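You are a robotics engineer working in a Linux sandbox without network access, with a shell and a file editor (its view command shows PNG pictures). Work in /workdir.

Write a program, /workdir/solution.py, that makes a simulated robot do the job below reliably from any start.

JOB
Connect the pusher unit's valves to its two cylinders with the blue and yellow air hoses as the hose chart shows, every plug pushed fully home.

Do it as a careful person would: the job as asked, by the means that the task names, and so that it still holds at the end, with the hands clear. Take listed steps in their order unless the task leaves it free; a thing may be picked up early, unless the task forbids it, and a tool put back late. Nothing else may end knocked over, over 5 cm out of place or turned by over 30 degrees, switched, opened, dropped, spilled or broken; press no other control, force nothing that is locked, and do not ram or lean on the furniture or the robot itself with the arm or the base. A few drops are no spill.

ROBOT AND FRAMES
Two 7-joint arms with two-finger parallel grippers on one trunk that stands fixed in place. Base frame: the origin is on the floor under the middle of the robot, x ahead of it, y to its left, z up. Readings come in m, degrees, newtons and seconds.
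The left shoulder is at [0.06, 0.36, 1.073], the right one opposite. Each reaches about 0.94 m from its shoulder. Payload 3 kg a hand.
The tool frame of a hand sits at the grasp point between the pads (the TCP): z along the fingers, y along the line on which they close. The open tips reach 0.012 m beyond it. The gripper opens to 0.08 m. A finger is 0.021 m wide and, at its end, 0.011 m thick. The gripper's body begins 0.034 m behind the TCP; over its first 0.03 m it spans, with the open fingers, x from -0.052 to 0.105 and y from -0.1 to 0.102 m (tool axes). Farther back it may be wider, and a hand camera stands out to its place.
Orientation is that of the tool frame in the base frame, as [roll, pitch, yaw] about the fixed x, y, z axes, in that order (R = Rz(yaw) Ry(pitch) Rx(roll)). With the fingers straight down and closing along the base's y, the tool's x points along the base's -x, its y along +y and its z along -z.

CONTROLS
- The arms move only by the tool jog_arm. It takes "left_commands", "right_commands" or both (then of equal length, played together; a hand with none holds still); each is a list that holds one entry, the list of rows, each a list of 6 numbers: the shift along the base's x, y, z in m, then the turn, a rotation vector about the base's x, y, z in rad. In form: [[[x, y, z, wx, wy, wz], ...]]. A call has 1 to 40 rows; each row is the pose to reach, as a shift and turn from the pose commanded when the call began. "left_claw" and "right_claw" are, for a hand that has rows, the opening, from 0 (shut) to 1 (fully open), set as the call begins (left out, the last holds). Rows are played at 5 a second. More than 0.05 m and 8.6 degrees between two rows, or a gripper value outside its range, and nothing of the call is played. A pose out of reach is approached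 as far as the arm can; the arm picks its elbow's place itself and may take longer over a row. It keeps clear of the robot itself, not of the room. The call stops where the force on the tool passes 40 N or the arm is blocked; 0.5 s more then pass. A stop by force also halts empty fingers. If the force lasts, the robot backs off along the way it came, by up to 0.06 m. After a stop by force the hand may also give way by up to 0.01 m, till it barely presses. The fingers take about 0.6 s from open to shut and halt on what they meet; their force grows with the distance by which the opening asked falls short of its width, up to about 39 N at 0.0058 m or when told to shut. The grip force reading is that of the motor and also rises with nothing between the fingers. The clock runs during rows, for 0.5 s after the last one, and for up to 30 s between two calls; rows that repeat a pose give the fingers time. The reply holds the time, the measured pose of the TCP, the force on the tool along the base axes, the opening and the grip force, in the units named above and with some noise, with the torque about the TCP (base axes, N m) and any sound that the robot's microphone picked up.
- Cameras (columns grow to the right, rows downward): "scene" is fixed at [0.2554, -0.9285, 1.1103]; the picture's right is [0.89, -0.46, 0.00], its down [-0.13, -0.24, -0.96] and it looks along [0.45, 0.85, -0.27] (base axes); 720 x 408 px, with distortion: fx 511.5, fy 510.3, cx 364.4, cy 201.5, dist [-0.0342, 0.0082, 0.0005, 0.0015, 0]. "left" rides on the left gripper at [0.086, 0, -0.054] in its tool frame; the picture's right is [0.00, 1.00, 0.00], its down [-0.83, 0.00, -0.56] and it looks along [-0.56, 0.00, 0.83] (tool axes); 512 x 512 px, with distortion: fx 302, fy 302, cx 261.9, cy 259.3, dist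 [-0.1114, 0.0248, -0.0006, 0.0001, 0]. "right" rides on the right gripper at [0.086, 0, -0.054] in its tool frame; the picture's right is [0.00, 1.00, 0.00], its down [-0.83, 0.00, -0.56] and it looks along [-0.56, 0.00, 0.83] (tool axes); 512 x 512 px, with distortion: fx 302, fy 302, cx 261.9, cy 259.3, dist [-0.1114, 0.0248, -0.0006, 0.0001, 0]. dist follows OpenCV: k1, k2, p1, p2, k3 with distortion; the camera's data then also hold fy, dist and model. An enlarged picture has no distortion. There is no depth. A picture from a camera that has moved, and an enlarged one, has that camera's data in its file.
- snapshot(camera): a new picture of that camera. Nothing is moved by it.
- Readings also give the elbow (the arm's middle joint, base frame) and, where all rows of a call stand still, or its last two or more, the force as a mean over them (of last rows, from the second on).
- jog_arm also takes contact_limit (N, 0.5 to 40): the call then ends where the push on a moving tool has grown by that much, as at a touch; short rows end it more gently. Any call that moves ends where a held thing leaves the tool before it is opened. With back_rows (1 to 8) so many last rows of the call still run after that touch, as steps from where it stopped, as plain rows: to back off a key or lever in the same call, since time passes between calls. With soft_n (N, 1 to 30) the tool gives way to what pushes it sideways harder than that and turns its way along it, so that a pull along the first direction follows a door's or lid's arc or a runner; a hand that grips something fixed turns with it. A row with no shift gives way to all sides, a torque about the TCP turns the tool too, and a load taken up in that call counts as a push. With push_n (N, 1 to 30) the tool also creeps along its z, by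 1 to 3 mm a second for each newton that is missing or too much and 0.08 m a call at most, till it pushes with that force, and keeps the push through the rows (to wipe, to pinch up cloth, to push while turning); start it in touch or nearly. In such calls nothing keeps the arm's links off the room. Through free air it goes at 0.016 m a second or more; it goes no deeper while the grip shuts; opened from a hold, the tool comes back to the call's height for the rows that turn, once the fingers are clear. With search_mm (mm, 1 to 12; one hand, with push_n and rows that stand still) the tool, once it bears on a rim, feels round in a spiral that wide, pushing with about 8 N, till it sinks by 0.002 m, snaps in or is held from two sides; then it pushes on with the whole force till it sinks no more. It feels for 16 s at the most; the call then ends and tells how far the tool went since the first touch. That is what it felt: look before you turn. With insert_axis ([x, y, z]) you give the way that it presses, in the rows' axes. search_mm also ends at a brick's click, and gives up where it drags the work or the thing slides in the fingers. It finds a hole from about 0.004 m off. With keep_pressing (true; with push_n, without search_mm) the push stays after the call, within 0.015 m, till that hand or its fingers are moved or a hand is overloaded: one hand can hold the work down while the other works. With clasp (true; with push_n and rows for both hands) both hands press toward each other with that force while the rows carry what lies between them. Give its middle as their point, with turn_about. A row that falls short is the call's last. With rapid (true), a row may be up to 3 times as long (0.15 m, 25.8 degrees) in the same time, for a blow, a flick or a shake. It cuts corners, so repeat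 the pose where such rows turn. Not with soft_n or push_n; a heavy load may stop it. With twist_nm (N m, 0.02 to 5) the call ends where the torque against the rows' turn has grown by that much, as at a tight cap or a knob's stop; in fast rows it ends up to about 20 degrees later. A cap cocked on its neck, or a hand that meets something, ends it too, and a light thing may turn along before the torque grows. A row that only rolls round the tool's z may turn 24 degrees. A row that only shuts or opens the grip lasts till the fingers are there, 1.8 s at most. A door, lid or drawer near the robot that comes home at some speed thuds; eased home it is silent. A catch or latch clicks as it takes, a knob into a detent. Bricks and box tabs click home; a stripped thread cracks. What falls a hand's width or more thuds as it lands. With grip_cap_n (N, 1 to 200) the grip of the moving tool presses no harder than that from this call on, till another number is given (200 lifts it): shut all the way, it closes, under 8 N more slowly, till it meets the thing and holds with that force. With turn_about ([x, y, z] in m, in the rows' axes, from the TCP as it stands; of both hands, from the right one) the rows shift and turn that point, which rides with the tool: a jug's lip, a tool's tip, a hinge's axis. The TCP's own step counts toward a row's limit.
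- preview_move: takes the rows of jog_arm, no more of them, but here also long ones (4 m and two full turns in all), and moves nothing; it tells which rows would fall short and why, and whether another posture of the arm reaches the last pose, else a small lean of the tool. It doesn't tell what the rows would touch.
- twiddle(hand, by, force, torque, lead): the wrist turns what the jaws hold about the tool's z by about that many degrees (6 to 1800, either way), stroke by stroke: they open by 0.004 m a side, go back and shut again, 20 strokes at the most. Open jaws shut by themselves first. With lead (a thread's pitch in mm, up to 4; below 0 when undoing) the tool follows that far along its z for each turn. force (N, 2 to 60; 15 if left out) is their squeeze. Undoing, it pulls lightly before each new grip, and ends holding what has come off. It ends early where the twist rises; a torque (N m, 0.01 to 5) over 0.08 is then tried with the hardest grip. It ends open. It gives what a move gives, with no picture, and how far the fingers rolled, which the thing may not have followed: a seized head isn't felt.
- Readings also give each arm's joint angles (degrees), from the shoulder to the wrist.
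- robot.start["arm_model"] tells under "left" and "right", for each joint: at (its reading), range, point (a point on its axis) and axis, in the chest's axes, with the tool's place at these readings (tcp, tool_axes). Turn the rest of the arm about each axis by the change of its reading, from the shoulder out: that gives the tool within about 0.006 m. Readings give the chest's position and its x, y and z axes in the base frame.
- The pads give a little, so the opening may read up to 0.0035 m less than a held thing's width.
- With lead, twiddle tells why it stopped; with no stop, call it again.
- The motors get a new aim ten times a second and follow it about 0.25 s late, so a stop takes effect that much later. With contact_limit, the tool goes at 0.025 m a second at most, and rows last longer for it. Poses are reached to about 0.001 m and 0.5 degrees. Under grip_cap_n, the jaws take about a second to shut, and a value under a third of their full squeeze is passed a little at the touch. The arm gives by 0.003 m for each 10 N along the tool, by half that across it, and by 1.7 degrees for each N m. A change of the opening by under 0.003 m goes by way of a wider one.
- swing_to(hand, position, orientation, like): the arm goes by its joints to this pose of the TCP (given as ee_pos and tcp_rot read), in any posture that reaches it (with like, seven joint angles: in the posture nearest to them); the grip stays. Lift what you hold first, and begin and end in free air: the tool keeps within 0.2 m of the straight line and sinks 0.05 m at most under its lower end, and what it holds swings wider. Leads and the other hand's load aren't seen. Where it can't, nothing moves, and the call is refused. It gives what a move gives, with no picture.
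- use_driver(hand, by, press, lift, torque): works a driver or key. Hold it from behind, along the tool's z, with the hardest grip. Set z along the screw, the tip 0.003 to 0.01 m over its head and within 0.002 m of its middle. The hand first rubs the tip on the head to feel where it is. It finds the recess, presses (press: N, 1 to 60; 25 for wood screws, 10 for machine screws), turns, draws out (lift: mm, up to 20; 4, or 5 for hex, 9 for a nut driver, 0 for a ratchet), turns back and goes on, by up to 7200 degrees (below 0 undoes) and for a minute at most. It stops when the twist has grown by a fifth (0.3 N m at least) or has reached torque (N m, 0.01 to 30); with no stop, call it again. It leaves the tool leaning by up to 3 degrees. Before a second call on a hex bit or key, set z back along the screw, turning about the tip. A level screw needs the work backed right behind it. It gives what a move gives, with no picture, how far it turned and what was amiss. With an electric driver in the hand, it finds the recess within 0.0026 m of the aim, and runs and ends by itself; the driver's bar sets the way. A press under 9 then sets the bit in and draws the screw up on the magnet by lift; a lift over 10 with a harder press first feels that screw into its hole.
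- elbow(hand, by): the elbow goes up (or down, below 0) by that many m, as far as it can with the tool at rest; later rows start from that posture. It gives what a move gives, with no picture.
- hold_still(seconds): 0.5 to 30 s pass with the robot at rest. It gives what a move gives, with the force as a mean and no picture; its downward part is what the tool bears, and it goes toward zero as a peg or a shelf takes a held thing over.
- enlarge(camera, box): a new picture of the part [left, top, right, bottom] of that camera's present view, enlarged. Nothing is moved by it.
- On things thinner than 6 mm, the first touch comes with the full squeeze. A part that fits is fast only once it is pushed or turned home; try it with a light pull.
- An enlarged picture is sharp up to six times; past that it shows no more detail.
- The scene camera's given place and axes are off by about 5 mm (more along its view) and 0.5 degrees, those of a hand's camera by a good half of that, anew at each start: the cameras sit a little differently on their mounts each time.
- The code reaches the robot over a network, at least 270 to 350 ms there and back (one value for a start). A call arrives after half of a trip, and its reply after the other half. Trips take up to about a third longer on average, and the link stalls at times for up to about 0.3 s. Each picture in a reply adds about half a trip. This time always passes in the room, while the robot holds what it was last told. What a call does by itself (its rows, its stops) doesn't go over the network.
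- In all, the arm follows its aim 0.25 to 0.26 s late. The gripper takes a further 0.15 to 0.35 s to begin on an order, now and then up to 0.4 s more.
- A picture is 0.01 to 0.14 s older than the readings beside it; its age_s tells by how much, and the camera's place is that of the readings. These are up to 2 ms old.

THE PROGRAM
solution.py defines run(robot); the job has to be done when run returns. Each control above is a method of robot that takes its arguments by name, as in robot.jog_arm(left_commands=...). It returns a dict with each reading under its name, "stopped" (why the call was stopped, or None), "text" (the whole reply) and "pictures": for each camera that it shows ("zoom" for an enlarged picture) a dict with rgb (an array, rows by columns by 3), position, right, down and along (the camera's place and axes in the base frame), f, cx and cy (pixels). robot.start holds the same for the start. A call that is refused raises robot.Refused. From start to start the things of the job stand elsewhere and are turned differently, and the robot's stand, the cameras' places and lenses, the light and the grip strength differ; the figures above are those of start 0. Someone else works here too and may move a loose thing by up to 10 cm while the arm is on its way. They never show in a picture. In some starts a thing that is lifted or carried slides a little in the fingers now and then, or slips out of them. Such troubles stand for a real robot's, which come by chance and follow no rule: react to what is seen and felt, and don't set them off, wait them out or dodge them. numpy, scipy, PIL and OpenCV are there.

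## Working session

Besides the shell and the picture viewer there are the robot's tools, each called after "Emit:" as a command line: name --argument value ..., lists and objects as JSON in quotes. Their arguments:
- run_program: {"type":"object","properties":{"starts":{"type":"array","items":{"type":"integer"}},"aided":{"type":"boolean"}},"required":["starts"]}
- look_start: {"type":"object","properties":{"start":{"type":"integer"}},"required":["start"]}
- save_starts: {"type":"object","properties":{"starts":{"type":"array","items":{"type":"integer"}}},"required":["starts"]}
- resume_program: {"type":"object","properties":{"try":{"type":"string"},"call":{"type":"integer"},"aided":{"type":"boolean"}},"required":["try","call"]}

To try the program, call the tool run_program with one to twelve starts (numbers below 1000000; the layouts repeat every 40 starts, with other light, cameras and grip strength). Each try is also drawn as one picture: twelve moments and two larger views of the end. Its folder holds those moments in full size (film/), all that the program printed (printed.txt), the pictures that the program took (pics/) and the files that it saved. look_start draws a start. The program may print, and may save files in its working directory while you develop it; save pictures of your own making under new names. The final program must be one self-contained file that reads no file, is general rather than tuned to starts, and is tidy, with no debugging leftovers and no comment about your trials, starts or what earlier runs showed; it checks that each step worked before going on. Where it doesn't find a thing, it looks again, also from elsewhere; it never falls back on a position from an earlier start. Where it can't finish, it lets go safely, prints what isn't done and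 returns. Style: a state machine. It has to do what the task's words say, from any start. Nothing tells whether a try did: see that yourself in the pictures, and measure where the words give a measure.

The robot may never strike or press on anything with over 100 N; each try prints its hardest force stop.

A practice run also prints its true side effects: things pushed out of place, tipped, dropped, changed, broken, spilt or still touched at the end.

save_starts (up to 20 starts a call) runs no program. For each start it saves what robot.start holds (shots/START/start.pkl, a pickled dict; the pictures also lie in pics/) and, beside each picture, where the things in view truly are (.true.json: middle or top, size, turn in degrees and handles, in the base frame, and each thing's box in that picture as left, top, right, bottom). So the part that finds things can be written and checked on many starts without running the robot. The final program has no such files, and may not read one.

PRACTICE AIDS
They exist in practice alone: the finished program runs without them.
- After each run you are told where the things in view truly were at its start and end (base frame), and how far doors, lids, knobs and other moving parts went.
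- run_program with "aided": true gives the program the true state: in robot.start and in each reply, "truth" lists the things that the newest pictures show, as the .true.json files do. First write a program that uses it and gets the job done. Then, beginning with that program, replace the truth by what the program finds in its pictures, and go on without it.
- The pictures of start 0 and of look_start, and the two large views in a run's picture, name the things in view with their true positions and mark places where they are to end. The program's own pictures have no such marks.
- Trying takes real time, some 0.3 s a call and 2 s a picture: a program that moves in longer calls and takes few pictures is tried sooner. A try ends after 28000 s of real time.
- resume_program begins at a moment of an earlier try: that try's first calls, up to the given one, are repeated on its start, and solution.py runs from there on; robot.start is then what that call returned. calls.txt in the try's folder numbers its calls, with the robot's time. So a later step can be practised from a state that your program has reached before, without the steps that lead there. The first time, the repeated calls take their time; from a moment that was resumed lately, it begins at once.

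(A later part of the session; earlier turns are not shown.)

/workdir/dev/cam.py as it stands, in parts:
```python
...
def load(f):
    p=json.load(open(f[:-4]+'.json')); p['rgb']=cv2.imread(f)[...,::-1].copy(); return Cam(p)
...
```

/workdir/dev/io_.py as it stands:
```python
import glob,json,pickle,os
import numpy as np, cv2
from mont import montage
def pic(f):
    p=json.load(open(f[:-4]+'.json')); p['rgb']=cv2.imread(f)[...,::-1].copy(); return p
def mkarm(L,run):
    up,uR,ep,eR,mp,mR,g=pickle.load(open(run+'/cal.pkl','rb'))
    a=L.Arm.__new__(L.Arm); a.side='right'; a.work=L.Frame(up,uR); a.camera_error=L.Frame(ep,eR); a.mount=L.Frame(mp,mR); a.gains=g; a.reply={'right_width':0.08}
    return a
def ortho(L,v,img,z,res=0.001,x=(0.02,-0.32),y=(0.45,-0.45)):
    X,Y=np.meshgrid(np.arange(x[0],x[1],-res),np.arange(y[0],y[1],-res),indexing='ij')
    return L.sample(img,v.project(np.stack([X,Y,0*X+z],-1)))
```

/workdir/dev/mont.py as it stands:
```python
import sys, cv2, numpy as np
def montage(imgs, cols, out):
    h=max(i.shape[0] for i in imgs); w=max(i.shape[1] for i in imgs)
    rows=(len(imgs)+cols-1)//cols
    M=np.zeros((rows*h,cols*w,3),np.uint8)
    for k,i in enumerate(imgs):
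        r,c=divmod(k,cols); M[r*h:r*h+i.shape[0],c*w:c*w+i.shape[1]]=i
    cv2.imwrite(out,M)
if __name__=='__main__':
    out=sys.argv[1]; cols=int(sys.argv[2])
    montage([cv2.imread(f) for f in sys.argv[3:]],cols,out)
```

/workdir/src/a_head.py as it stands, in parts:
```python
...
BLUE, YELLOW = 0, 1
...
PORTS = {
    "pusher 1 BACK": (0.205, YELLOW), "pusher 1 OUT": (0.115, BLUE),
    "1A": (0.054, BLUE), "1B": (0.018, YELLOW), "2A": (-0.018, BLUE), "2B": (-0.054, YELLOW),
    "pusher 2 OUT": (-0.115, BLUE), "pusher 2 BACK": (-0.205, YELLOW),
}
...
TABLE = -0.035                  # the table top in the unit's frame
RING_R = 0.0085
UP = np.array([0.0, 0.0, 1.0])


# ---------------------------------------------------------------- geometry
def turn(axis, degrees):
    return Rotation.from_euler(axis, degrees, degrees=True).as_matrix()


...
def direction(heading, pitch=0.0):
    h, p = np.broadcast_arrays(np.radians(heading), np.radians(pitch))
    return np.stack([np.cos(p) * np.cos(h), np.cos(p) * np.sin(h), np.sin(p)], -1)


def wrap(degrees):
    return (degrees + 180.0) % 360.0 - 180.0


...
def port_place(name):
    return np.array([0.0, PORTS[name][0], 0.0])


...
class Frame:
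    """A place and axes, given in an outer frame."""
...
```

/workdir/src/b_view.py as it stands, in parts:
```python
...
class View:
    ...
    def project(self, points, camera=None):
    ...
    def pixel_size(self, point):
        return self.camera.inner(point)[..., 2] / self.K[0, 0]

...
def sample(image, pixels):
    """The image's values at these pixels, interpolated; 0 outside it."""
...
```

View /workdir/dev/m.png

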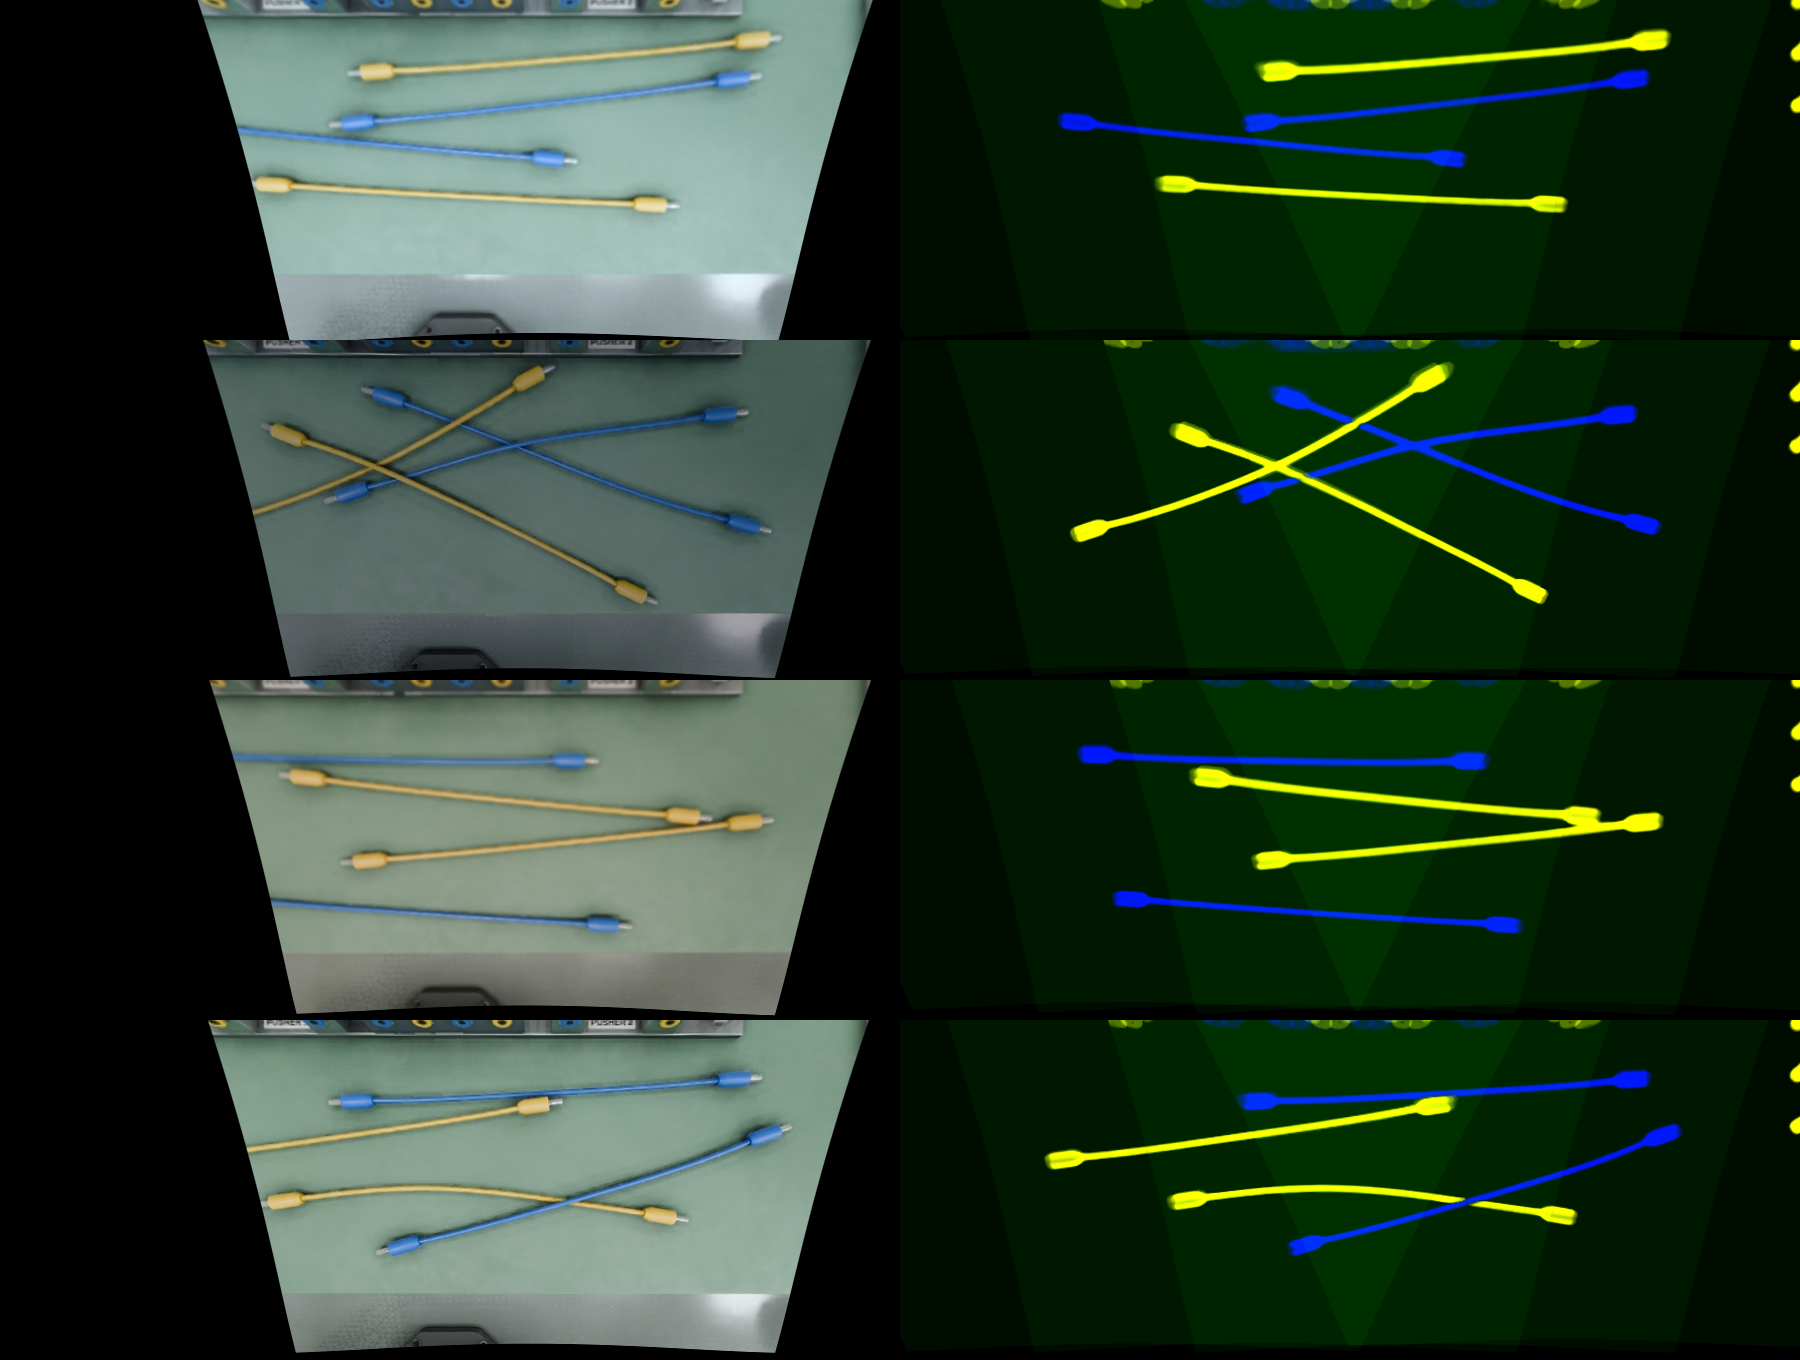

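```bash
cd /workdir; python3 - <<'E'
s=open('src/a_head.py').read()
s=s.replace('''RING_R = 0.0085
''','''RING_R = 0.0085
BARREL_R, BARREL, SHOULDER, NECK_R, STEM = 0.007, 0.030, 0.024, 0.0045, 0.013
TUBE_R, TUBE = 0.0025, 0.342    # the tube runs from one barrel's back to the other's
''')
open('src/a_head.py','w').write(s)
E
cat > src/b2_hoses.py <<'E'

# ---------------------------------------------------------------- finding plugs

@dataclass
class Plug:
    """front is the middle of the barrel's front face; heading and pitch (degrees) point to the stem's tip."""
    colour: int
    front: np.ndarray
    heading: float
    pitch: float = 0.0
    quality: float = 0.0
    port: str = None

    @property
    def frame(self):
        return Frame(self.front, turn("z", self.heading) @ turn("y", -self.pitch))

    def along(self, distance):
        return self.front + np.multiply.outer(distance, direction(self.heading, self.pitch))

    def moved(self, motion):
        axis = motion.R @ direction(self.heading, self.pitch)
        return Plug(self.colour, motion.outer(self.front), np.degrees(np.arctan2(axis[1], axis[0])),
                    np.degrees(np.arcsin(np.clip(axis[2], -1, 1))), self.quality)


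def barrel_outline(view, plug, count=56):
    """Points on the barrel's outline in this view, in the plug's frame, and the outward normals in the picture."""
    angles = np.linspace(0, 2 * np.pi, 32, endpoint=False)
    rims = np.concatenate([np.c_[np.full(32, -back), radius * np.cos(angles), radius * np.sin(angles)]
                           for back, radius in ((0, BARREL_R), (SHOULDER, BARREL_R), (BARREL, NECK_R))])
    pixels = view.project(plug.frame.outer(rims))
    hull = cv2.convexHull(pixels.astype(np.float32), returnPoints=False).ravel()
    hull = np.r_[hull, hull[0]]
    run = np.r_[0, np.cumsum(np.linalg.norm(np.diff(pixels[hull], axis=0), axis=1))]
    stations = (np.arange(count) + 0.5) / count * run[-1]
    points = np.stack([np.interp(stations, run, rims[hull, k]) for k in range(3)], -1)
    edge = view.project(plug.frame.outer(points))
    tangent = np.roll(edge, -1, 0) - np.roll(edge, 1, 0)
    normals = tangent[:, ::-1] * [1, -1] / (np.linalg.norm(tangent, axis=1, keepdims=True) + 1e-9)
    return points, normals * np.sign(((edge - edge.mean(0)) * normals).sum())


def outline_contrast(views, plug, places, axes, band):
    """For each trial pose near the plug's: how much more colour lies just inside its outline than just outside."""
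    total, weight = np.zeros(len(places)), 1e-6
    for view in views:
        points, normals = barrel_outline(view, plug)
        seen = sample(view.clear, view.project(plug.frame.outer(points))) > 0.99
        if seen.mean() < 0.5:
            continue
        pixels = view.project(places[:, None] + np.einsum("bij,nj->bni", axes, points[seen]))
        reach = max(band / view.pixel_size(plug.front), 2.0)
        for share in (0.3, 0.65, 1.0):
            offset = share * reach * normals[seen]
            mask = view.masks[plug.colour]
            total += (sample(mask, pixels - offset) - sample(mask, pixels + offset)).sum(1)
            weight += seen.sum()
    return total / weight


def fit_plug(views, plug, spread, band=0.003, rounds=7, trials=160):
    """Moves the plug till its outline fits the views. spread: how far to search along, across and up (m),
    and in heading and pitch (degrees)."""
    rng = np.random.default_rng(0)
    pivot = SHOULDER / 2
    root = np.diag(np.array(spread, float))
    for k in range(rounds):
        noise = rng.standard_normal((trials // 2, 5)) @ root
        steps = np.r_[noise, -noise]
        angles = np.c_[-plug.pitch - steps[:, 4], plug.heading + steps[:, 3]]
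        axes = Rotation.from_euler("yz", angles, degrees=True).as_matrix()
        middles = plug.along(-pivot) + steps[:, :3] @ turn("z", plug.heading).T
        contrast = outline_contrast(views, plug, middles + pivot * axes[:, :, 0], axes, band * 0.87 ** k)
        elite = steps[np.argsort(-contrast)[:trials // 8]]
        step = elite.mean(0)
        root = np.r_[elite - step, 0.7 * step[None].repeat(len(elite), 0)] / np.sqrt(len(elite))
        root = np.linalg.qr(root, mode="r")
        middle = plug.along(-pivot) + turn("z", plug.heading) @ step[:3]
        heading, pitch = wrap(plug.heading + step[3]), plug.pitch + step[4]
        plug = Plug(plug.colour, middle + pivot * direction(heading, pitch), heading, pitch)
    plug.quality = outline_contrast(views, plug, plug.front[None], plug.frame.R[None], band)[0]
    return plug


class Volume:
    """For each cell of the space over the table and each colour: how badly a hose there would fit the views."""
    ORIGIN = np.array([-0.32, -0.48, TABLE + TUBE_R])
    CELL = np.array([0.0015, 0.0015, 0.003])
    SHAPE = (232, 640, 30)
    UNSEEN = 0.9

    def __init__(self, views):
        nx, ny, nz = self.SHAPE
        coarse = np.stack(np.meshgrid(np.arange(nx // 4) * 4 + 1.5, np.arange(ny // 4) * 4 + 1.5, [0.0],
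                                      indexing="ij"), -1)[:, :, 0]
        total = np.zeros((nz, nx, ny, 3), np.float32)
        for view in views:
            own = [cv2.GaussianBlur(mask, (0, 0), 1.0) for mask in view.masks]
            costs = [-np.log(0.1 + 0.9 * np.maximum(own[c], 0.35 * own[1 - c])) for c in (BLUE, YELLOW)]
            layers = (np.dstack(costs + [np.ones_like(view.clear)]) * view.clear[..., None]).astype(np.float32)
            for z in range(nz):
                pixels = view.project(self.ORIGIN + (coarse + [0, 0, z]) * self.CELL).astype(np.float32)
                total[z] += cv2.remap(layers, cv2.resize(pixels, (ny, nx)), None, cv2.INTER_LINEAR)
        self.cost = [(total[..., c] + 0.15 * self.UNSEEN) / (total[..., 2] + 0.15) for c in (BLUE, YELLOW)]

    def at(self, colour, points):
        cells = np.round((points - self.ORIGIN) / self.CELL).astype(int)
        kept = np.clip(cells, 0, np.array(self.SHAPE) - 1)
        return np.where((cells == kept).all(-1), self.cost[colour][kept[..., 2], kept[..., 0], kept[..., 1]], 2.3)


def plug_template(heading):
    """Weights around a barrel's front, seen from above: colour on the barrel and its tube, none beside and ahead."""
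    ticks = np.arange(-30, 31) * Volume.CELL[0]
    x, y = np.meshgrid(ticks, ticks, indexing="ij")
    c, s, _ = direction(heading)
    along, across = x * c + y * s, np.abs(y * c - x * s)
    parts = [(0.45, -0.022, -0.002, 0.003, 0.006), (0.35, -0.028, -0.001, 0, 0.003), (0.2, -0.042, -0.032, 0, 0.002),
             (-0.35, -0.024, 0, 0.0095, 0.0125), (-0.35, 0.004, 0.011, 0, 0.006), (-0.2, -0.041, -0.034, 0.0055, 0.009)]
    template = np.zeros(x.shape, np.float32)
    for weight, back, ahead, inner, outer in parts:
        part = (along > back) & (along < ahead) & (across >= inner) & (across < outer)
        template += weight * part / part.sum()
    return template


def find_plugs(views, volume, colour):
    """Everything that looks like a plug of this colour, in a port or not, the best first."""
    headings, levels = np.arange(0, 360, 12), (1, 3, 6, 9)
    templates = [plug_template(heading) for heading in headings]
    match = np.array([[cv2.filter2D(np.exp(-volume.cost[colour][z]), -1, template) for template in templates]
                      for z in levels]).reshape(-1, *Volume.SHAPE[:2])
    best, which = match.max(0), match.argmax(0)
    peaks = np.argwhere((best >= cv2.dilate(best, np.ones((7, 7)))) & (best > 0.42))
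    guesses = [Plug(colour, port_place(name), 0.0) for name, (_, ring) in PORTS.items() if ring == colour]
    guesses = [plug for plug in guesses if volume.at(colour, plug.along(np.array([-0.012, -0.024]))).max() < 0.8]
    for i, j in sorted(peaks.tolist(), key=lambda cell: -best[cell[0], cell[1]])[:14]:
        level, k = divmod(which[i, j], len(headings))
        front = Volume.ORIGIN + Volume.CELL * [i, j, levels[level] + 0.5]
        if front[0] < 0.012:
            guesses.append(Plug(colour, front, wrap(headings[k])))
    plugs = []
    fits = [fit_plug(views, guess, (0.002, 0.0012, 0.0025, 5, 6)) for guess in guesses]
    for plug in sorted(fits, key=lambda fit: -fit.quality):
        new = all(np.linalg.norm(plug.along(-0.012) - other.along(-0.012)) > 0.009
                  or abs(wrap(plug.heading - other.heading)) > 60 for other in plugs)
        if new and plug.quality > 0.2:
            plugs.append(plug)
    for plug in plugs:
        for name in PORTS:
            offset = np.abs(plug.front - port_place(name))
            if offset[0] < STEM and offset[1:].max() < 0.004 and abs(plug.heading) < 20:
                plug.port = name
    return plugs


# ---------------------------------------------------------------- following hoses

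@dataclass
class Hose:
    """path runs along the tube from the first plug; the second plug is None if it was not found."""
    plugs: tuple
    path: np.ndarray
    cost: float

    @property
    def colour(self):
        return self.plugs[0].colour

    def reversed(self):
        return Hose(self.plugs[::-1], self.path[::-1], self.cost)

    def ends(self):
        """The hose as seen from each plug that was found."""
        return [self] if self.plugs[1] is None else [self, self.reversed()]


TRACE_STEP = 0.006


def best_per_cell(cells, cost, keep):
    """Indices of the cheapest states in each cell, so many at the most."""
    key = np.round(cells).astype(np.int64) @ (1009 ** np.arange(cells.shape[1]))
    order = np.lexsort((cost, key))
    first = np.r_[True, np.diff(key[order]) != 0]
    rank = np.arange(len(order)) - np.maximum.accumulate(np.where(first, np.arange(len(order)), 0))
    return order[rank < keep]


def follow_tube(volume, plug, others):
    """Beam search along the tube: the best way to each of the other plugs at a hose's length, and the best
    way with no plug at its end."""
    bends = np.array([(a, b) for a in (-16, -10, -6, -2.5, 0, 2.5, 6, 10, 16) for b in (-6, 0, 6)], float)
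    bend_cost = 0.3 * (bends[:, 0] / 12) ** 2 + 0.06 * (bends[:, 1] / 6) ** 2
    shifts = np.array([[0, y, z] for y in (-0.0015, 0, 0.0015) for z in (-0.002, 0, 0.002)])
    paths = plug.frame.outer(shifts + [-BARREL, 0, 0])[:, None]
    angles = np.tile([plug.heading + 180.0, -0.5 * plug.pitch], (len(paths), 1))
    cost = np.zeros(len(paths))
    full = round(TUBE / TRACE_STEP)
    hoses, loose = {}, None
    for n in range(1, full + 4):
        parent = np.repeat(np.arange(len(paths)), len(bends))
        angles = (angles[:, None] + bends).reshape(-1, 2)
        points = paths[parent, -1] + TRACE_STEP * direction(angles[:, 0], angles[:, 1])
        lying = points[:, 2] < Volume.ORIGIN[2]
        points[lying, 2], angles[lying, 1] = Volume.ORIGIN[2], 0.0
        cost = ((cost[:, None] + bend_cost).ravel() + volume.at(plug.colour, points)
                + 2.0 * (points[:, 2] - Volume.ORIGIN[2]))
        kept = np.flatnonzero(cost < cost.min() + 9)
        kept = kept[best_per_cell(np.c_[points / [0.002, 0.002, 0.004], angles / [5, 12]][kept], cost[kept], 1)]
        kept = kept[best_per_cell(points[kept, :2] / 0.012, cost[kept], 60)]
        kept = kept[np.argsort(cost[kept])[:500]]
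        paths, angles, cost = np.concatenate([paths[parent[kept]], points[kept, None]], 1), angles[kept], cost[kept]
        given_up = cost[0] + 0.55 * (full - n) + 14
        if n <= full and (loose is None or given_up < loose.cost):
            loose = Hose((plug, None), paths[0], given_up)
        if n < full - 3:
            continue
        for k, other in enumerate(others):
            gap = np.linalg.norm(paths[:, -1] - other.along(-BARREL), axis=1)
            total = (cost * full / n + (gap / 0.004) ** 2 + (wrap(angles[:, 0] - other.heading) / 25) ** 2
                     + ((n - full) * TRACE_STEP / 0.007) ** 2)
            if k not in hoses or total.min() < hoses[k].cost:
                hoses[k] = Hose((plug, other), paths[total.argmin()], total.min())
    return [hose for hose in hoses.values() if hose.cost < 45] + [loose]


def find_hoses(views):
    """The two hoses of each colour that explain the views best; fewer if they are not to be seen."""
    volume = Volume(views)
    found = []
    for colour in (BLUE, YELLOW):
        plugs = find_plugs(views, volume, colour)[:8]
        options = [hose for plug in plugs for hose in follow_tube(volume, plug, [p for p in plugs if p is not plug])]
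        for hose in options:
            hose.cost += sum(25 * max(0.6 - (plug.quality if plug else 0.3), 0) for plug in hose.plugs)
        options = sorted((hose for hose in options if hose.cost < 55), key=lambda hose: hose.cost)
        best, best_cost = options[:1], options[0].cost + 55 if options else 0
        for a, b in combinations(options, 2):
            apart = all(np.linalg.norm(p.along(-0.012) - q.along(-0.012)) > 0.009
                        for p in a.plugs for q in b.plugs if p and q)
            if apart and a.cost + b.cost < best_cost:
                shared = (cKDTree(a.path).query(b.path)[0] < 0.0035).sum()
                if a.cost + b.cost + 0.4 * shared < best_cost:
                    best, best_cost = [a, b], a.cost + b.cost + 0.4 * shared
        found += best
    return found

E
cat > dev/build.sh <<'E'
#!/bin/bash
cd /workdir; cat src/a_head.py src/b_view.py src/b2_hoses.py $(ls src/b3*.py 2>/dev/null) src/c_arm.py $(ls src/d*.py 2>/dev/null) > dev/lib.py
E
chmod +x dev/build.sh; dev/build.sh; cd dev; cat >> io_.py <<'E'
def draw(L,V,H,k=1,x=(0.02,-0.28),y=(0.42,-0.42),res=0.001):
    W=np.array([ortho(L,v,v.clear,L.TABLE+0.003,res,x,y) for v in V])
    I=[ortho(L,v,v.rgb,L.TABLE+0.003,res,x,y) for v in V]
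    im=np.zeros_like(I[0])
    for j in [0,3,2,1][-len(V):] if len(V)==4 else range(len(V)): im[W[j]>0.9]=I[j][W[j]>0.9]
    im=im[...,::-1].copy()
    px=lambda p:(int(round((y[0]-p[1])/res)),int(round((x[0]-p[0])/res)))
    for n,h in enumerate(H):
        col=[(0,0,255),(255,255,255),(255,0,255),(0,0,0)][n%4]
        for p in h.path: cv2.circle(im,px(p),1+int((p[2]-L.TABLE)/0.012),col,1)
        for p in h.plugs:
            if p: cv2.line(im,px(p.along(-0.03)),px(p.front),col,2); cv2.circle(im,px(p.front),4,col,1)
    return im,px
E
python3 - <<'E'
import lib as L, time
from io_ import *
ims=[]
for s in [2,5,15,19,21,36]:
    run=f'../runs/009_start{s}'; a=mkarm(L,run)
    V=[a.view(pic(f)) for f in sorted(glob.glob(run+'/pics/*right.png'))[-4:]]
    t=time.time(); H=L.find_hoses(V); print(s,'time %.1f'%(time.time()-t))
    T=[t for c in ['scene','left','right'] for t in json.load(open(f'../shots/{s}/pics/000_{c}.true.json'))['things'] if 'plug' in t['name']]
    C=np.array([t['centre'] for t in T])
    for h in H:
        out=[]
        for p in h.plugs:
            if p is None: out.append('None'); continue
            c=a.work.outer(p.along(-0.009)); e=C[np.argmin(np.linalg.norm(C-c,axis=1))]-c
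            out.append('q%.2f p%3.0f e%s'%(p.quality,p.pitch,np.round(e@p.frame.R*1000,1)))
        print('  ',h.colour,'%.1f'%h.cost,len(h.path),out)
    ims.append(draw(L,V,H)[0])
montage(ims,2,'m.png')
E
```

```text
2 time 10.1
   0 8.7 58 ['q0.80 p -3 e[2.2 0.  1.8]', 'q0.80 p  3 e[ 0.8 -0.2  0.9]']
   0 11.1 58 ['q0.78 p -1 e[1.1 0.4 1.1]', 'q0.78 p  3 e[ 2.5 -0.5  1.5]']
   1 6.7 58 ['q0.73 p  6 e[1.1 0.3 0.4]', 'q0.73 p  8 e[ 3.2 -0.9  0.7]']
   1 7.2 58 ['q0.72 p  5 e[ 1.7 -0.8 -0.3]', 'q0.71 p  5 e[ 2.7 -0.3  0.9]']
5 time 10.8
   0 5.9 58 ['q0.75 p  1 e[ 2.3  0.6 -0.4]', 'q0.83 p  2 e[-0.4 -1.   1.3]']
   0 7.3 58 ['q0.79 p -4 e[ 2.7 -0.2 -0.7]', 'q0.78 p  4 e[-0.3 -0.4  0.5]']
   1 3.7 58 ['q0.77 p  9 e[ 1.7  1.  -0.8]', 'q0.81 p  6 e[ 0.8 -1.3 -0.5]']
   1 24.9 58 ['q0.80 p -1 e[ 2.4 -0.2 -0.3]', 'None']
15 time 10.0
   0 5.4 58 ['q0.83 p -2 e[ 0.8 -1.   0.9]', 'q0.83 p  3 e[2.2 1.2 0.7]']
   0 9.4 58 ['q0.79 p  3 e[ 1.  -0.4  0.4]', 'q0.81 p  7 e[ 2.3  0.1 -1. ]']
   1 5.6 58 ['q0.70 p  8 e[ 2.2  1.4 -0.1]', 'q0.69 p  6 e[ 1.3 -1.6  0.5]']
   1 5.8 57 ['q0.72 p -0 e[ 1.8 -1.   0.4]', 'q0.69 p  2 e[ 3.  -0.5 -0.8]']
19 time 10.5
   0 5.4 58 ['q0.82 p -3 e[ 1.6 -0.5  0.4]', 'q0.77 p  2 e[0.9 0.8 0.7]']
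   0 6.7 58 ['q0.84 p -3 e[ 0.6 -0.1  0.8]', 'q0.77 p  3 e[ 1.8 -0.3  0.8]']
   1 4.2 58 ['q0.75 p  3 e[ 2.1 -1.   0.2]', 'q0.71 p  6 e[ 0.3 -0.   1.1]']
   1 4.5 58 ['q0.75 p -0 e[ 1.7 -0.9  1. ]', 'q0.75 p  3 e[ 0.6 -0.2  1.1]']
21 time 10.1
   0 5.6 58 ['q0.82 p  2 e[ 2.4 -0.6  0.6]', 'q0.81 p -0 e[ 0.6 -0.1  0.6]']
   0 7.5 58 ['q0.80 p  1 e[ 1.1 -0.6 -0.5]', 'q0.80 p  3 e[ 2.7  0.3 -0.4]']
   1 5.5 58 ['q0.68 p -1 e[ 1.7  0.9 -1. ]', 'q0.68 p  9 e[ 1.5 -0.9  0.2]']
   1 25.8 58 ['q0.60 p 13 e[ 2.3 -0.7 -5.3]', 'None']
36 time 9.9
   0 6.1 58 ['q0.84 p  4 e[ 1.6  0.6 -0.3]', 'q0.83 p  3 e[ 1.3 -0.9  0.6]']
   0 7.9 58 ['q0.83 p -1 e[1.1 0.1 0.3]', 'q0.84 p  1 e[1.4 0.2 0.5]']
   1 5.0 58 ['q0.79 p  3 e[ 2.   0.5 -0.2]', 'q0.80 p  1 e[ 1.5 -0.3  1.1]']
   1 7.2 58 ['q0.79 p  3 e[ 2.1  0.6 -0.2]', 'q0.79 p  8 e[ 2.1 -0.7 -0.9]']
```

View /workdir/dev/m.png

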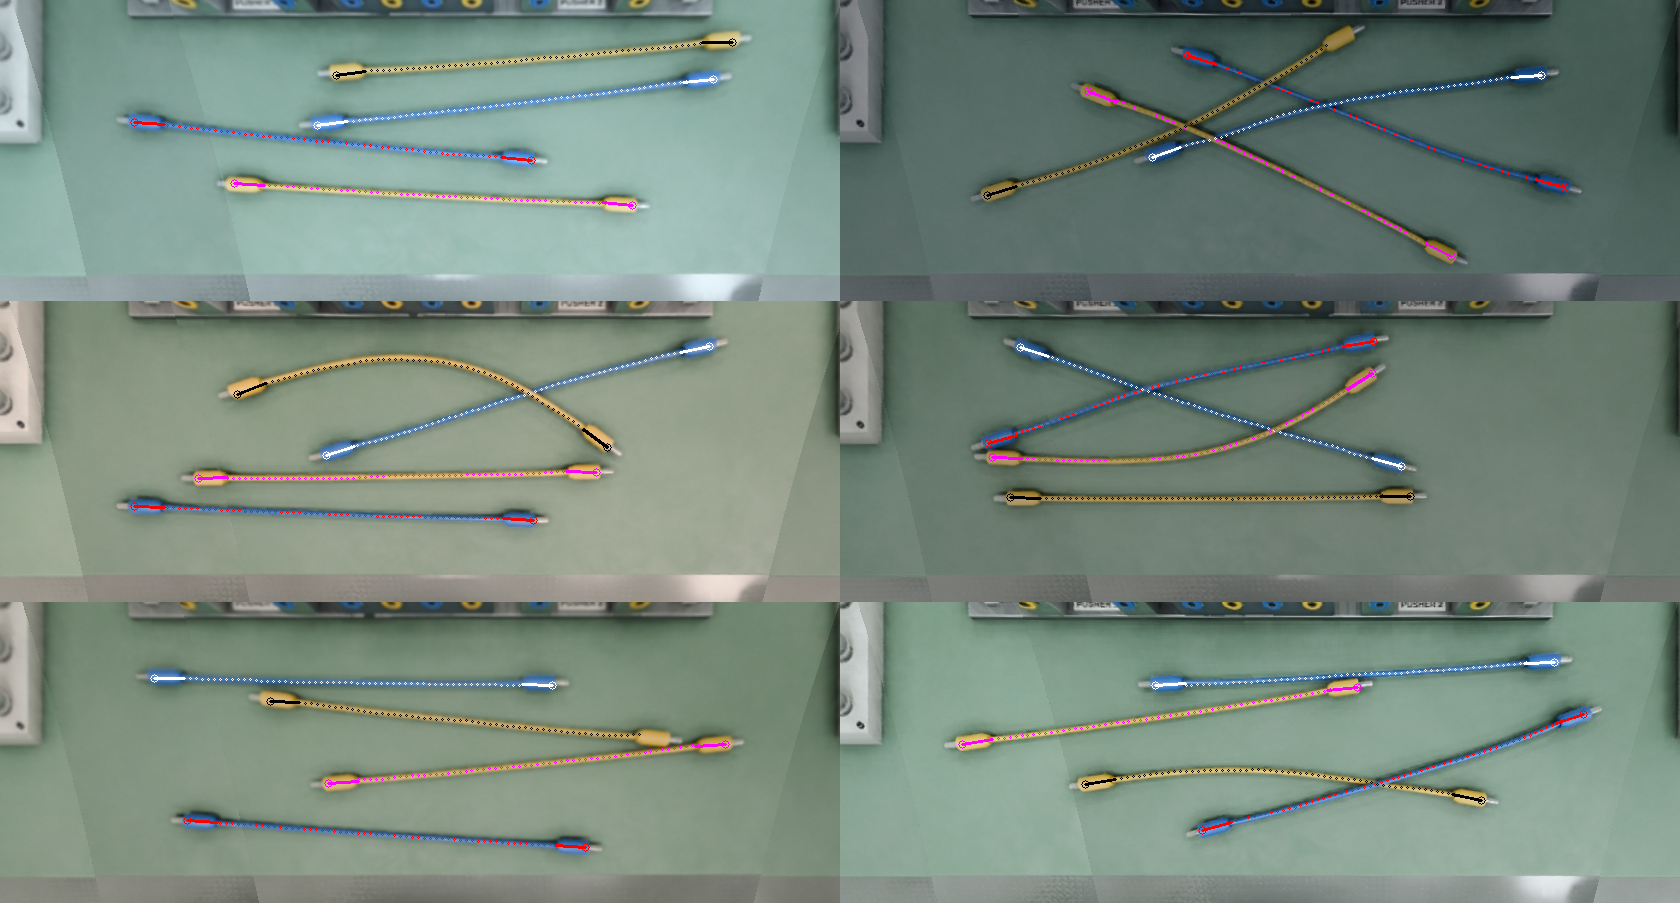

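```bash
cd /workdir; ls; ls src dev runs; wc -l src/*.py dev/*.py; cat src/a_head.py src/b_view.py
```

```text
dev
pics
runs
shots
solution.py
src
start0
dev:
base.py
build.sh
cam.py
collect.py
io_.py
lib.py
m.png
m0.png
m1.png
m2.png
mont.py
show.py

runs:
002_start1
004_start0
005_start1
006_start1
007_start13
008_start1
009_start15
009_start19
009_start2
009_start21
009_start36
009_start5

src:
a_head.py
b2_hoses.py
b_view.py
c_arm.py
   92 src/a_head.py
  249 src/b2_hoses.py
  164 src/b_view.py
   78 src/c_arm.py
   26 dev/base.py
   35 dev/cam.py
   20 dev/collect.py
   25 dev/io_.py
  583 dev/lib.py
   11 dev/mont.py
   18 dev/show.py
 1301 total
"""Connects the pusher unit's valves to its cylinders with the four air hoses.

The right arm does the work and its hand camera does the looking; the left arm
stands aside. All planning is done in the unit's own frame, which is found from
the eight coloured port rings: the origin is in the middle of the row of ports,
x points into the ports, y along the row to the left, z up.
"""
from dataclasses import dataclass
from itertools import combinations

import cv2
import numpy as np
from scipy.optimize import least_squares
from scipy.spatial import cKDTree
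from scipy.spatial.transform import Rotation

BLUE, YELLOW = 0, 1

# The unit's ports: place along the row (m) and colour.
PORTS = {
    "pusher 1 BACK": (0.205, YELLOW), "pusher 1 OUT": (0.115, BLUE),
    "1A": (0.054, BLUE), "1B": (0.018, YELLOW), "2A": (-0.018, BLUE), "2B": (-0.054, YELLOW),
    "pusher 2 OUT": (-0.115, BLUE), "pusher 2 BACK": (-0.205, YELLOW),
}
# The hose chart; the left port of each pair comes first.
CHART = [("pusher 1 OUT", "1A"), ("pusher 1 BACK", "1B"), ("2A", "pusher 2 OUT"), ("2B", "pusher 2 BACK")]

TABLE = -0.035                  # the table top in the unit's frame
RING_R = 0.0085
BARREL_R, BARREL, SHOULDER, NECK_R, STEM = 0.007, 0.030, 0.024, 0.0045, 0.013
TUBE_R, TUBE = 0.0025, 0.342    # the tube runs from one barrel's back to the other's
UP = np.array([0.0, 0.0, 1.0])


# ---------------------------------------------------------------- geometry

def turn(axis, degrees):
    return Rotation.from_euler(axis, degrees, degrees=True).as_matrix()


def hand_axes(yaw, tilt=0.0):
    """Tool axes with the fingers down and tipped forward by tilt, the camera behind them."""
    return turn("z", yaw) @ turn("y", -tilt) @ np.diag([-1.0, 1.0, -1.0])


def direction(heading, pitch=0.0):
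    h, p = np.broadcast_arrays(np.radians(heading), np.radians(pitch))
    return np.stack([np.cos(p) * np.cos(h), np.cos(p) * np.sin(h), np.sin(p)], -1)


def wrap(degrees):
    return (degrees + 180.0) % 360.0 - 180.0


def box_corners(x, y, z):
    return np.array([[a, b, c] for a in x for b in y for c in z], float)


def port_place(name):
    return np.array([0.0, PORTS[name][0], 0.0])


@dataclass
class Frame:
    """A place and axes, given in an outer frame."""
    p: np.ndarray
    R: np.ndarray

    def outer(self, points):
        return points @ self.R.T + self.p

    def inner(self, points):
        return (points - self.p) @ self.R

    def __matmul__(self, other):
        return Frame(self.outer(other.p), self.R @ other.R)

    def inverse(self):
        return Frame(-self.p @ self.R, self.R.T)


IDENTITY = Frame(np.zeros(3), np.eye(3))


def tool_frame(reply, side="right"):
    return Frame(np.array(reply[side + "_ee_pos"], float), turn("xyz", reply[side + "_tcp_rot"]))


def camera_frame(picture):
    u, _, vt = np.linalg.svd(np.array([picture["right"], picture["down"], picture["along"]], float).T)
    return Frame(np.array(picture["position"], float), u @ vt)


# ---------------------------------------------------------------- pictures

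class View:
    """A picture of the hand camera, with the camera's frame and the tool's."""

    def __init__(self, picture, camera, tool):
        self.rgb = np.asarray(picture["rgb"])
        self.camera, self.tool = camera, tool
        self.K = np.array([[picture["f"], 0, picture["cx"]],
                           [0, picture.get("fy", picture["f"]), picture["cy"]], [0, 0, 1.0]])
        self.dist = np.array(picture.get("dist", np.zeros(5)), float)
        self.masks = None
        self.clear = np.ones(self.rgb.shape[:2], np.float32)

    def project(self, points, camera=None):
        c = (camera or self.camera).inner(points)
        depth = np.maximum(c[..., 2], 1e-3)
        x, y = c[..., 0] / depth, c[..., 1] / depth
        r2 = np.minimum(x * x + y * y, 3.0)
        k1, k2, p1, p2, k3 = self.dist
        g = 1 + r2 * (k1 + r2 * (k2 + r2 * k3))
        u = x * g + 2 * p1 * x * y + p2 * (r2 + 2 * x * x)
        v = y * g + p1 * (r2 + 2 * y * y) + 2 * p2 * x * y
        return np.stack([self.K[0, 0] * u + self.K[0, 2], self.K[1, 1] * v + self.K[1, 2]], -1)

    def rays(self, pixels):
        flat = cv2.undistortPointsIter(np.asarray(pixels, float).reshape(-1, 1, 2), self.K, self.dist,
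                                       None, None, (cv2.TERM_CRITERIA_COUNT, 20, 0)).reshape(-1, 2)
        return np.c_[flat, np.ones(len(flat))] @ self.camera.R.T

    def pixel_size(self, point):
        return self.camera.inner(point)[..., 2] / self.K[0, 0]

    def hide_hand(self, opening):
        """Marks the pixels that the hand's own fingers and body cover."""
        half = opening / 2
        parts = [box_corners((-0.03, 0.022), (y, y + 0.04), (-0.045, -0.032)) for y in np.arange(-0.1, 0.1, 0.04)]
        for side in (-1, 1):
            pad = box_corners((-0.012, 0.012), (side * (half - 0.002), side * (half + 0.014)), (-0.008, 0.014))
            root = box_corners((-0.012, 0.012), (side * (half + 0.002), side * (half + 0.028)), (-0.036, -0.02))
            parts.append(np.r_[pad, root])
        for part in parts:
            outline = cv2.convexHull(np.round(self.project(self.tool.outer(part))).astype(np.int32))
            cv2.fillConvexPoly(self.clear, outline, 0.0)

    def classify(self, gains):
        """How blue and how yellow each pixel is, from 0 to 1, once the colour cast is taken out."""
        rgb = cv2.GaussianBlur(self.rgb.astype(np.float32), (0, 0), 0.6) * gains.astype(np.float32)
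        r, g, b = rgb[..., 0], rgb[..., 1], rgb[..., 2]
        light = rgb.max(-1) + 12.0
        blue = (b - 0.7 * g - 0.3 * r) / light
        yellow = np.minimum(r - b, 3 * (r - 0.85 * g)) / light
        self.masks = [np.clip((blue - 0.06) / 0.26, 0, 1), np.clip((yellow - 0.08) / 0.32, 0, 1)]
        self.balanced = rgb


def sample(image, pixels):
    """The image's values at these pixels, interpolated; 0 outside it."""
    pixels = np.asarray(pixels, np.float32)
    flat = pixels.reshape(-1, 2)
    padded = np.zeros((-(-len(flat) // 512) * 512, 2), np.float32)
    padded[:len(flat)] = flat
    values = cv2.remap(image, padded.reshape(-1, 512, 2), None, cv2.INTER_LINEAR)
    return values.reshape((-1,) + image.shape[2:])[:len(flat)].reshape(pixels.shape[:-1] + image.shape[2:])


def colour_gains(view):
    """Channel gains that bring the green table, the commonest greenish thing in view, to its own colour."""
    rgb = cv2.blur(view.rgb.astype(np.float32), (5, 5))[view.clear > 0] + 1.0
    green = np.log(rgb[:, 1] ** 2 / (rgb[:, 0] * rgb[:, 2]))
    table = (green > 0.2) & (np.abs(np.log(rgb[:, 0] / rgb[:, 2])) < 0.5)
    if table.mean() < 0.05:
        return np.ones(3)
    colour = np.median(rgb[table] / rgb[table, 1:2], axis=0)
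    cast = np.sqrt(colour[2] / colour[0] / 1.05)
    return np.array([cast, 1.0, 1.0 / cast])


# ---------------------------------------------------------------- finding the unit

def round_spots(view):
    """Middles, diameters and colours of the small round blue and yellow spots."""
    spots = []
    for colour in (BLUE, YELLOW):
        mask = ((view.masks[colour] > 0.5) & (view.clear > 0)).astype(np.uint8)
        for contour in cv2.findContours(mask, cv2.RETR_EXTERNAL, cv2.CHAIN_APPROX_NONE)[0]:
            hull = cv2.convexHull(contour)
            m = cv2.moments(hull)
            _, radius = cv2.minEnclosingCircle(hull)
            if m["m00"] > 12 and m["m00"] > 0.4 * np.pi * radius ** 2:
                spots.append((m["m10"] / m["m00"], m["m01"] / m["m00"], 2 * radius + 1, colour))
    return np.array(spots).reshape(-1, 4)


def find_port_row(view):
    """The unit's frame from one picture: the level row of rings with the right colours, gaps and sizes."""
    spots = round_spots(view)
    if len(spots) < 5:
        return None
    rays = view.rays(spots[:, :2])
    drop = rays[:, :2] / np.maximum(-rays[:, 2:], 1e-3)
    places = np.array([port_place(name) for name in PORTS])
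    colours = np.array([colour for _, colour in PORTS.values()])
    best, best_score = None, 4.0
    for i, j in combinations(np.argsort(-drop[:, 1]), 2):
        across = drop[i] - drop[j]
        yaw = np.degrees(np.arctan2(-across[0], across[1]))
        for a, b in combinations(range(len(places)), 2):
            height = (places[a, 1] - places[b, 1]) / max(np.linalg.norm(across), 1e-6)
            if spots[i, 3] != colours[a] or spots[j, 3] != colours[b] or b - a < 3 or not 0.1 < height < 0.7:
                continue
            axes = turn("z", yaw)
            unit = Frame(view.camera.p + np.r_[drop[i], -1.0] * height - axes @ places[a], axes)
            points = unit.outer(places)
            size = 2 * RING_R / view.pixel_size(points)
            miss = np.linalg.norm(view.project(points)[:, None] - spots[:, :2], axis=2) / size[:, None]
            alike = (spots[:, 3] == colours[:, None]) & (np.abs(spots[:, 2] / size[:, None] - 1) < 0.35)
            score = np.where(alike, np.clip(1 - (miss / 0.35) ** 2, 0, 1), 0).max(1).sum()
            if score > best_score:
                best, best_score = unit, score
    return best


def ring_middle(view, unit, name):
    """The pixel at the middle of a port's ring, from the ring's outer edge; None unless it is all in sight."""
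    angles = np.linspace(0, 2 * np.pi, 48, endpoint=False)
    spokes = np.c_[0 * angles, np.cos(angles), np.sin(angles)]
    radii = np.linspace(0.7, 1.35, 40)
    middle = port_place(name)
    spots = round_spots(view)
    spots = spots[spots[:, 3] == PORTS[name][1]]
    expected = view.project(unit.outer(middle))
    if not len(spots):
        return None
    found = spots[np.argmin(np.linalg.norm(spots[:, :2] - expected, axis=1)), :2]
    if np.linalg.norm(found - expected) * view.pixel_size(unit.outer(middle)) > 0.012:
        return None
    lines = view.project(unit.outer(middle + RING_R * radii[None, :, None] * spokes[:, None])) - expected
    rim = view.project(unit.outer(middle + RING_R * spokes)) - expected
    for _ in range(3):
        if sample(view.clear, found + lines).min() < 0.5:
            return None
        inside = sample(view.masks[PORTS[name][1]], found + lines)
        reach = radii[0] + inside.mean(1) * (radii[-1] - radii[0])
        found = found + 2 * ((reach - reach.mean())[:, None] * rim).mean(0)
    return found if np.abs(reach - 1).max() < 0.3 and reach.std() < 0.08 else None


def calibrate(sightings, unit):
    """Fits the unit's frame and the camera's mounting error to sightings (view, port, pixel) of the rings."""
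    def frames(q):
        return (Frame(unit.p + q[:3], unit.R @ turn("z", np.degrees(q[3]))),
                Frame(q[4:7], Rotation.from_rotvec(q[7:10]).as_matrix()))

    def misses(q):
        fitted, error = frames(q)
        pixels = [(view.project(fitted.outer(port_place(name)), view.camera @ error) - pixel) * 302 / view.K[0, 0]
                  for view, name, pixel in sightings]
        return np.r_[np.ravel(pixels), q[4:7] / 0.03, q[7:10] / 0.1]

    fit = least_squares(misses, np.zeros(10), loss="soft_l1", f_scale=0.3, x_scale=0.01)
    return frames(fit.x) + (np.median(np.abs(fit.fun[:-6])),)
```

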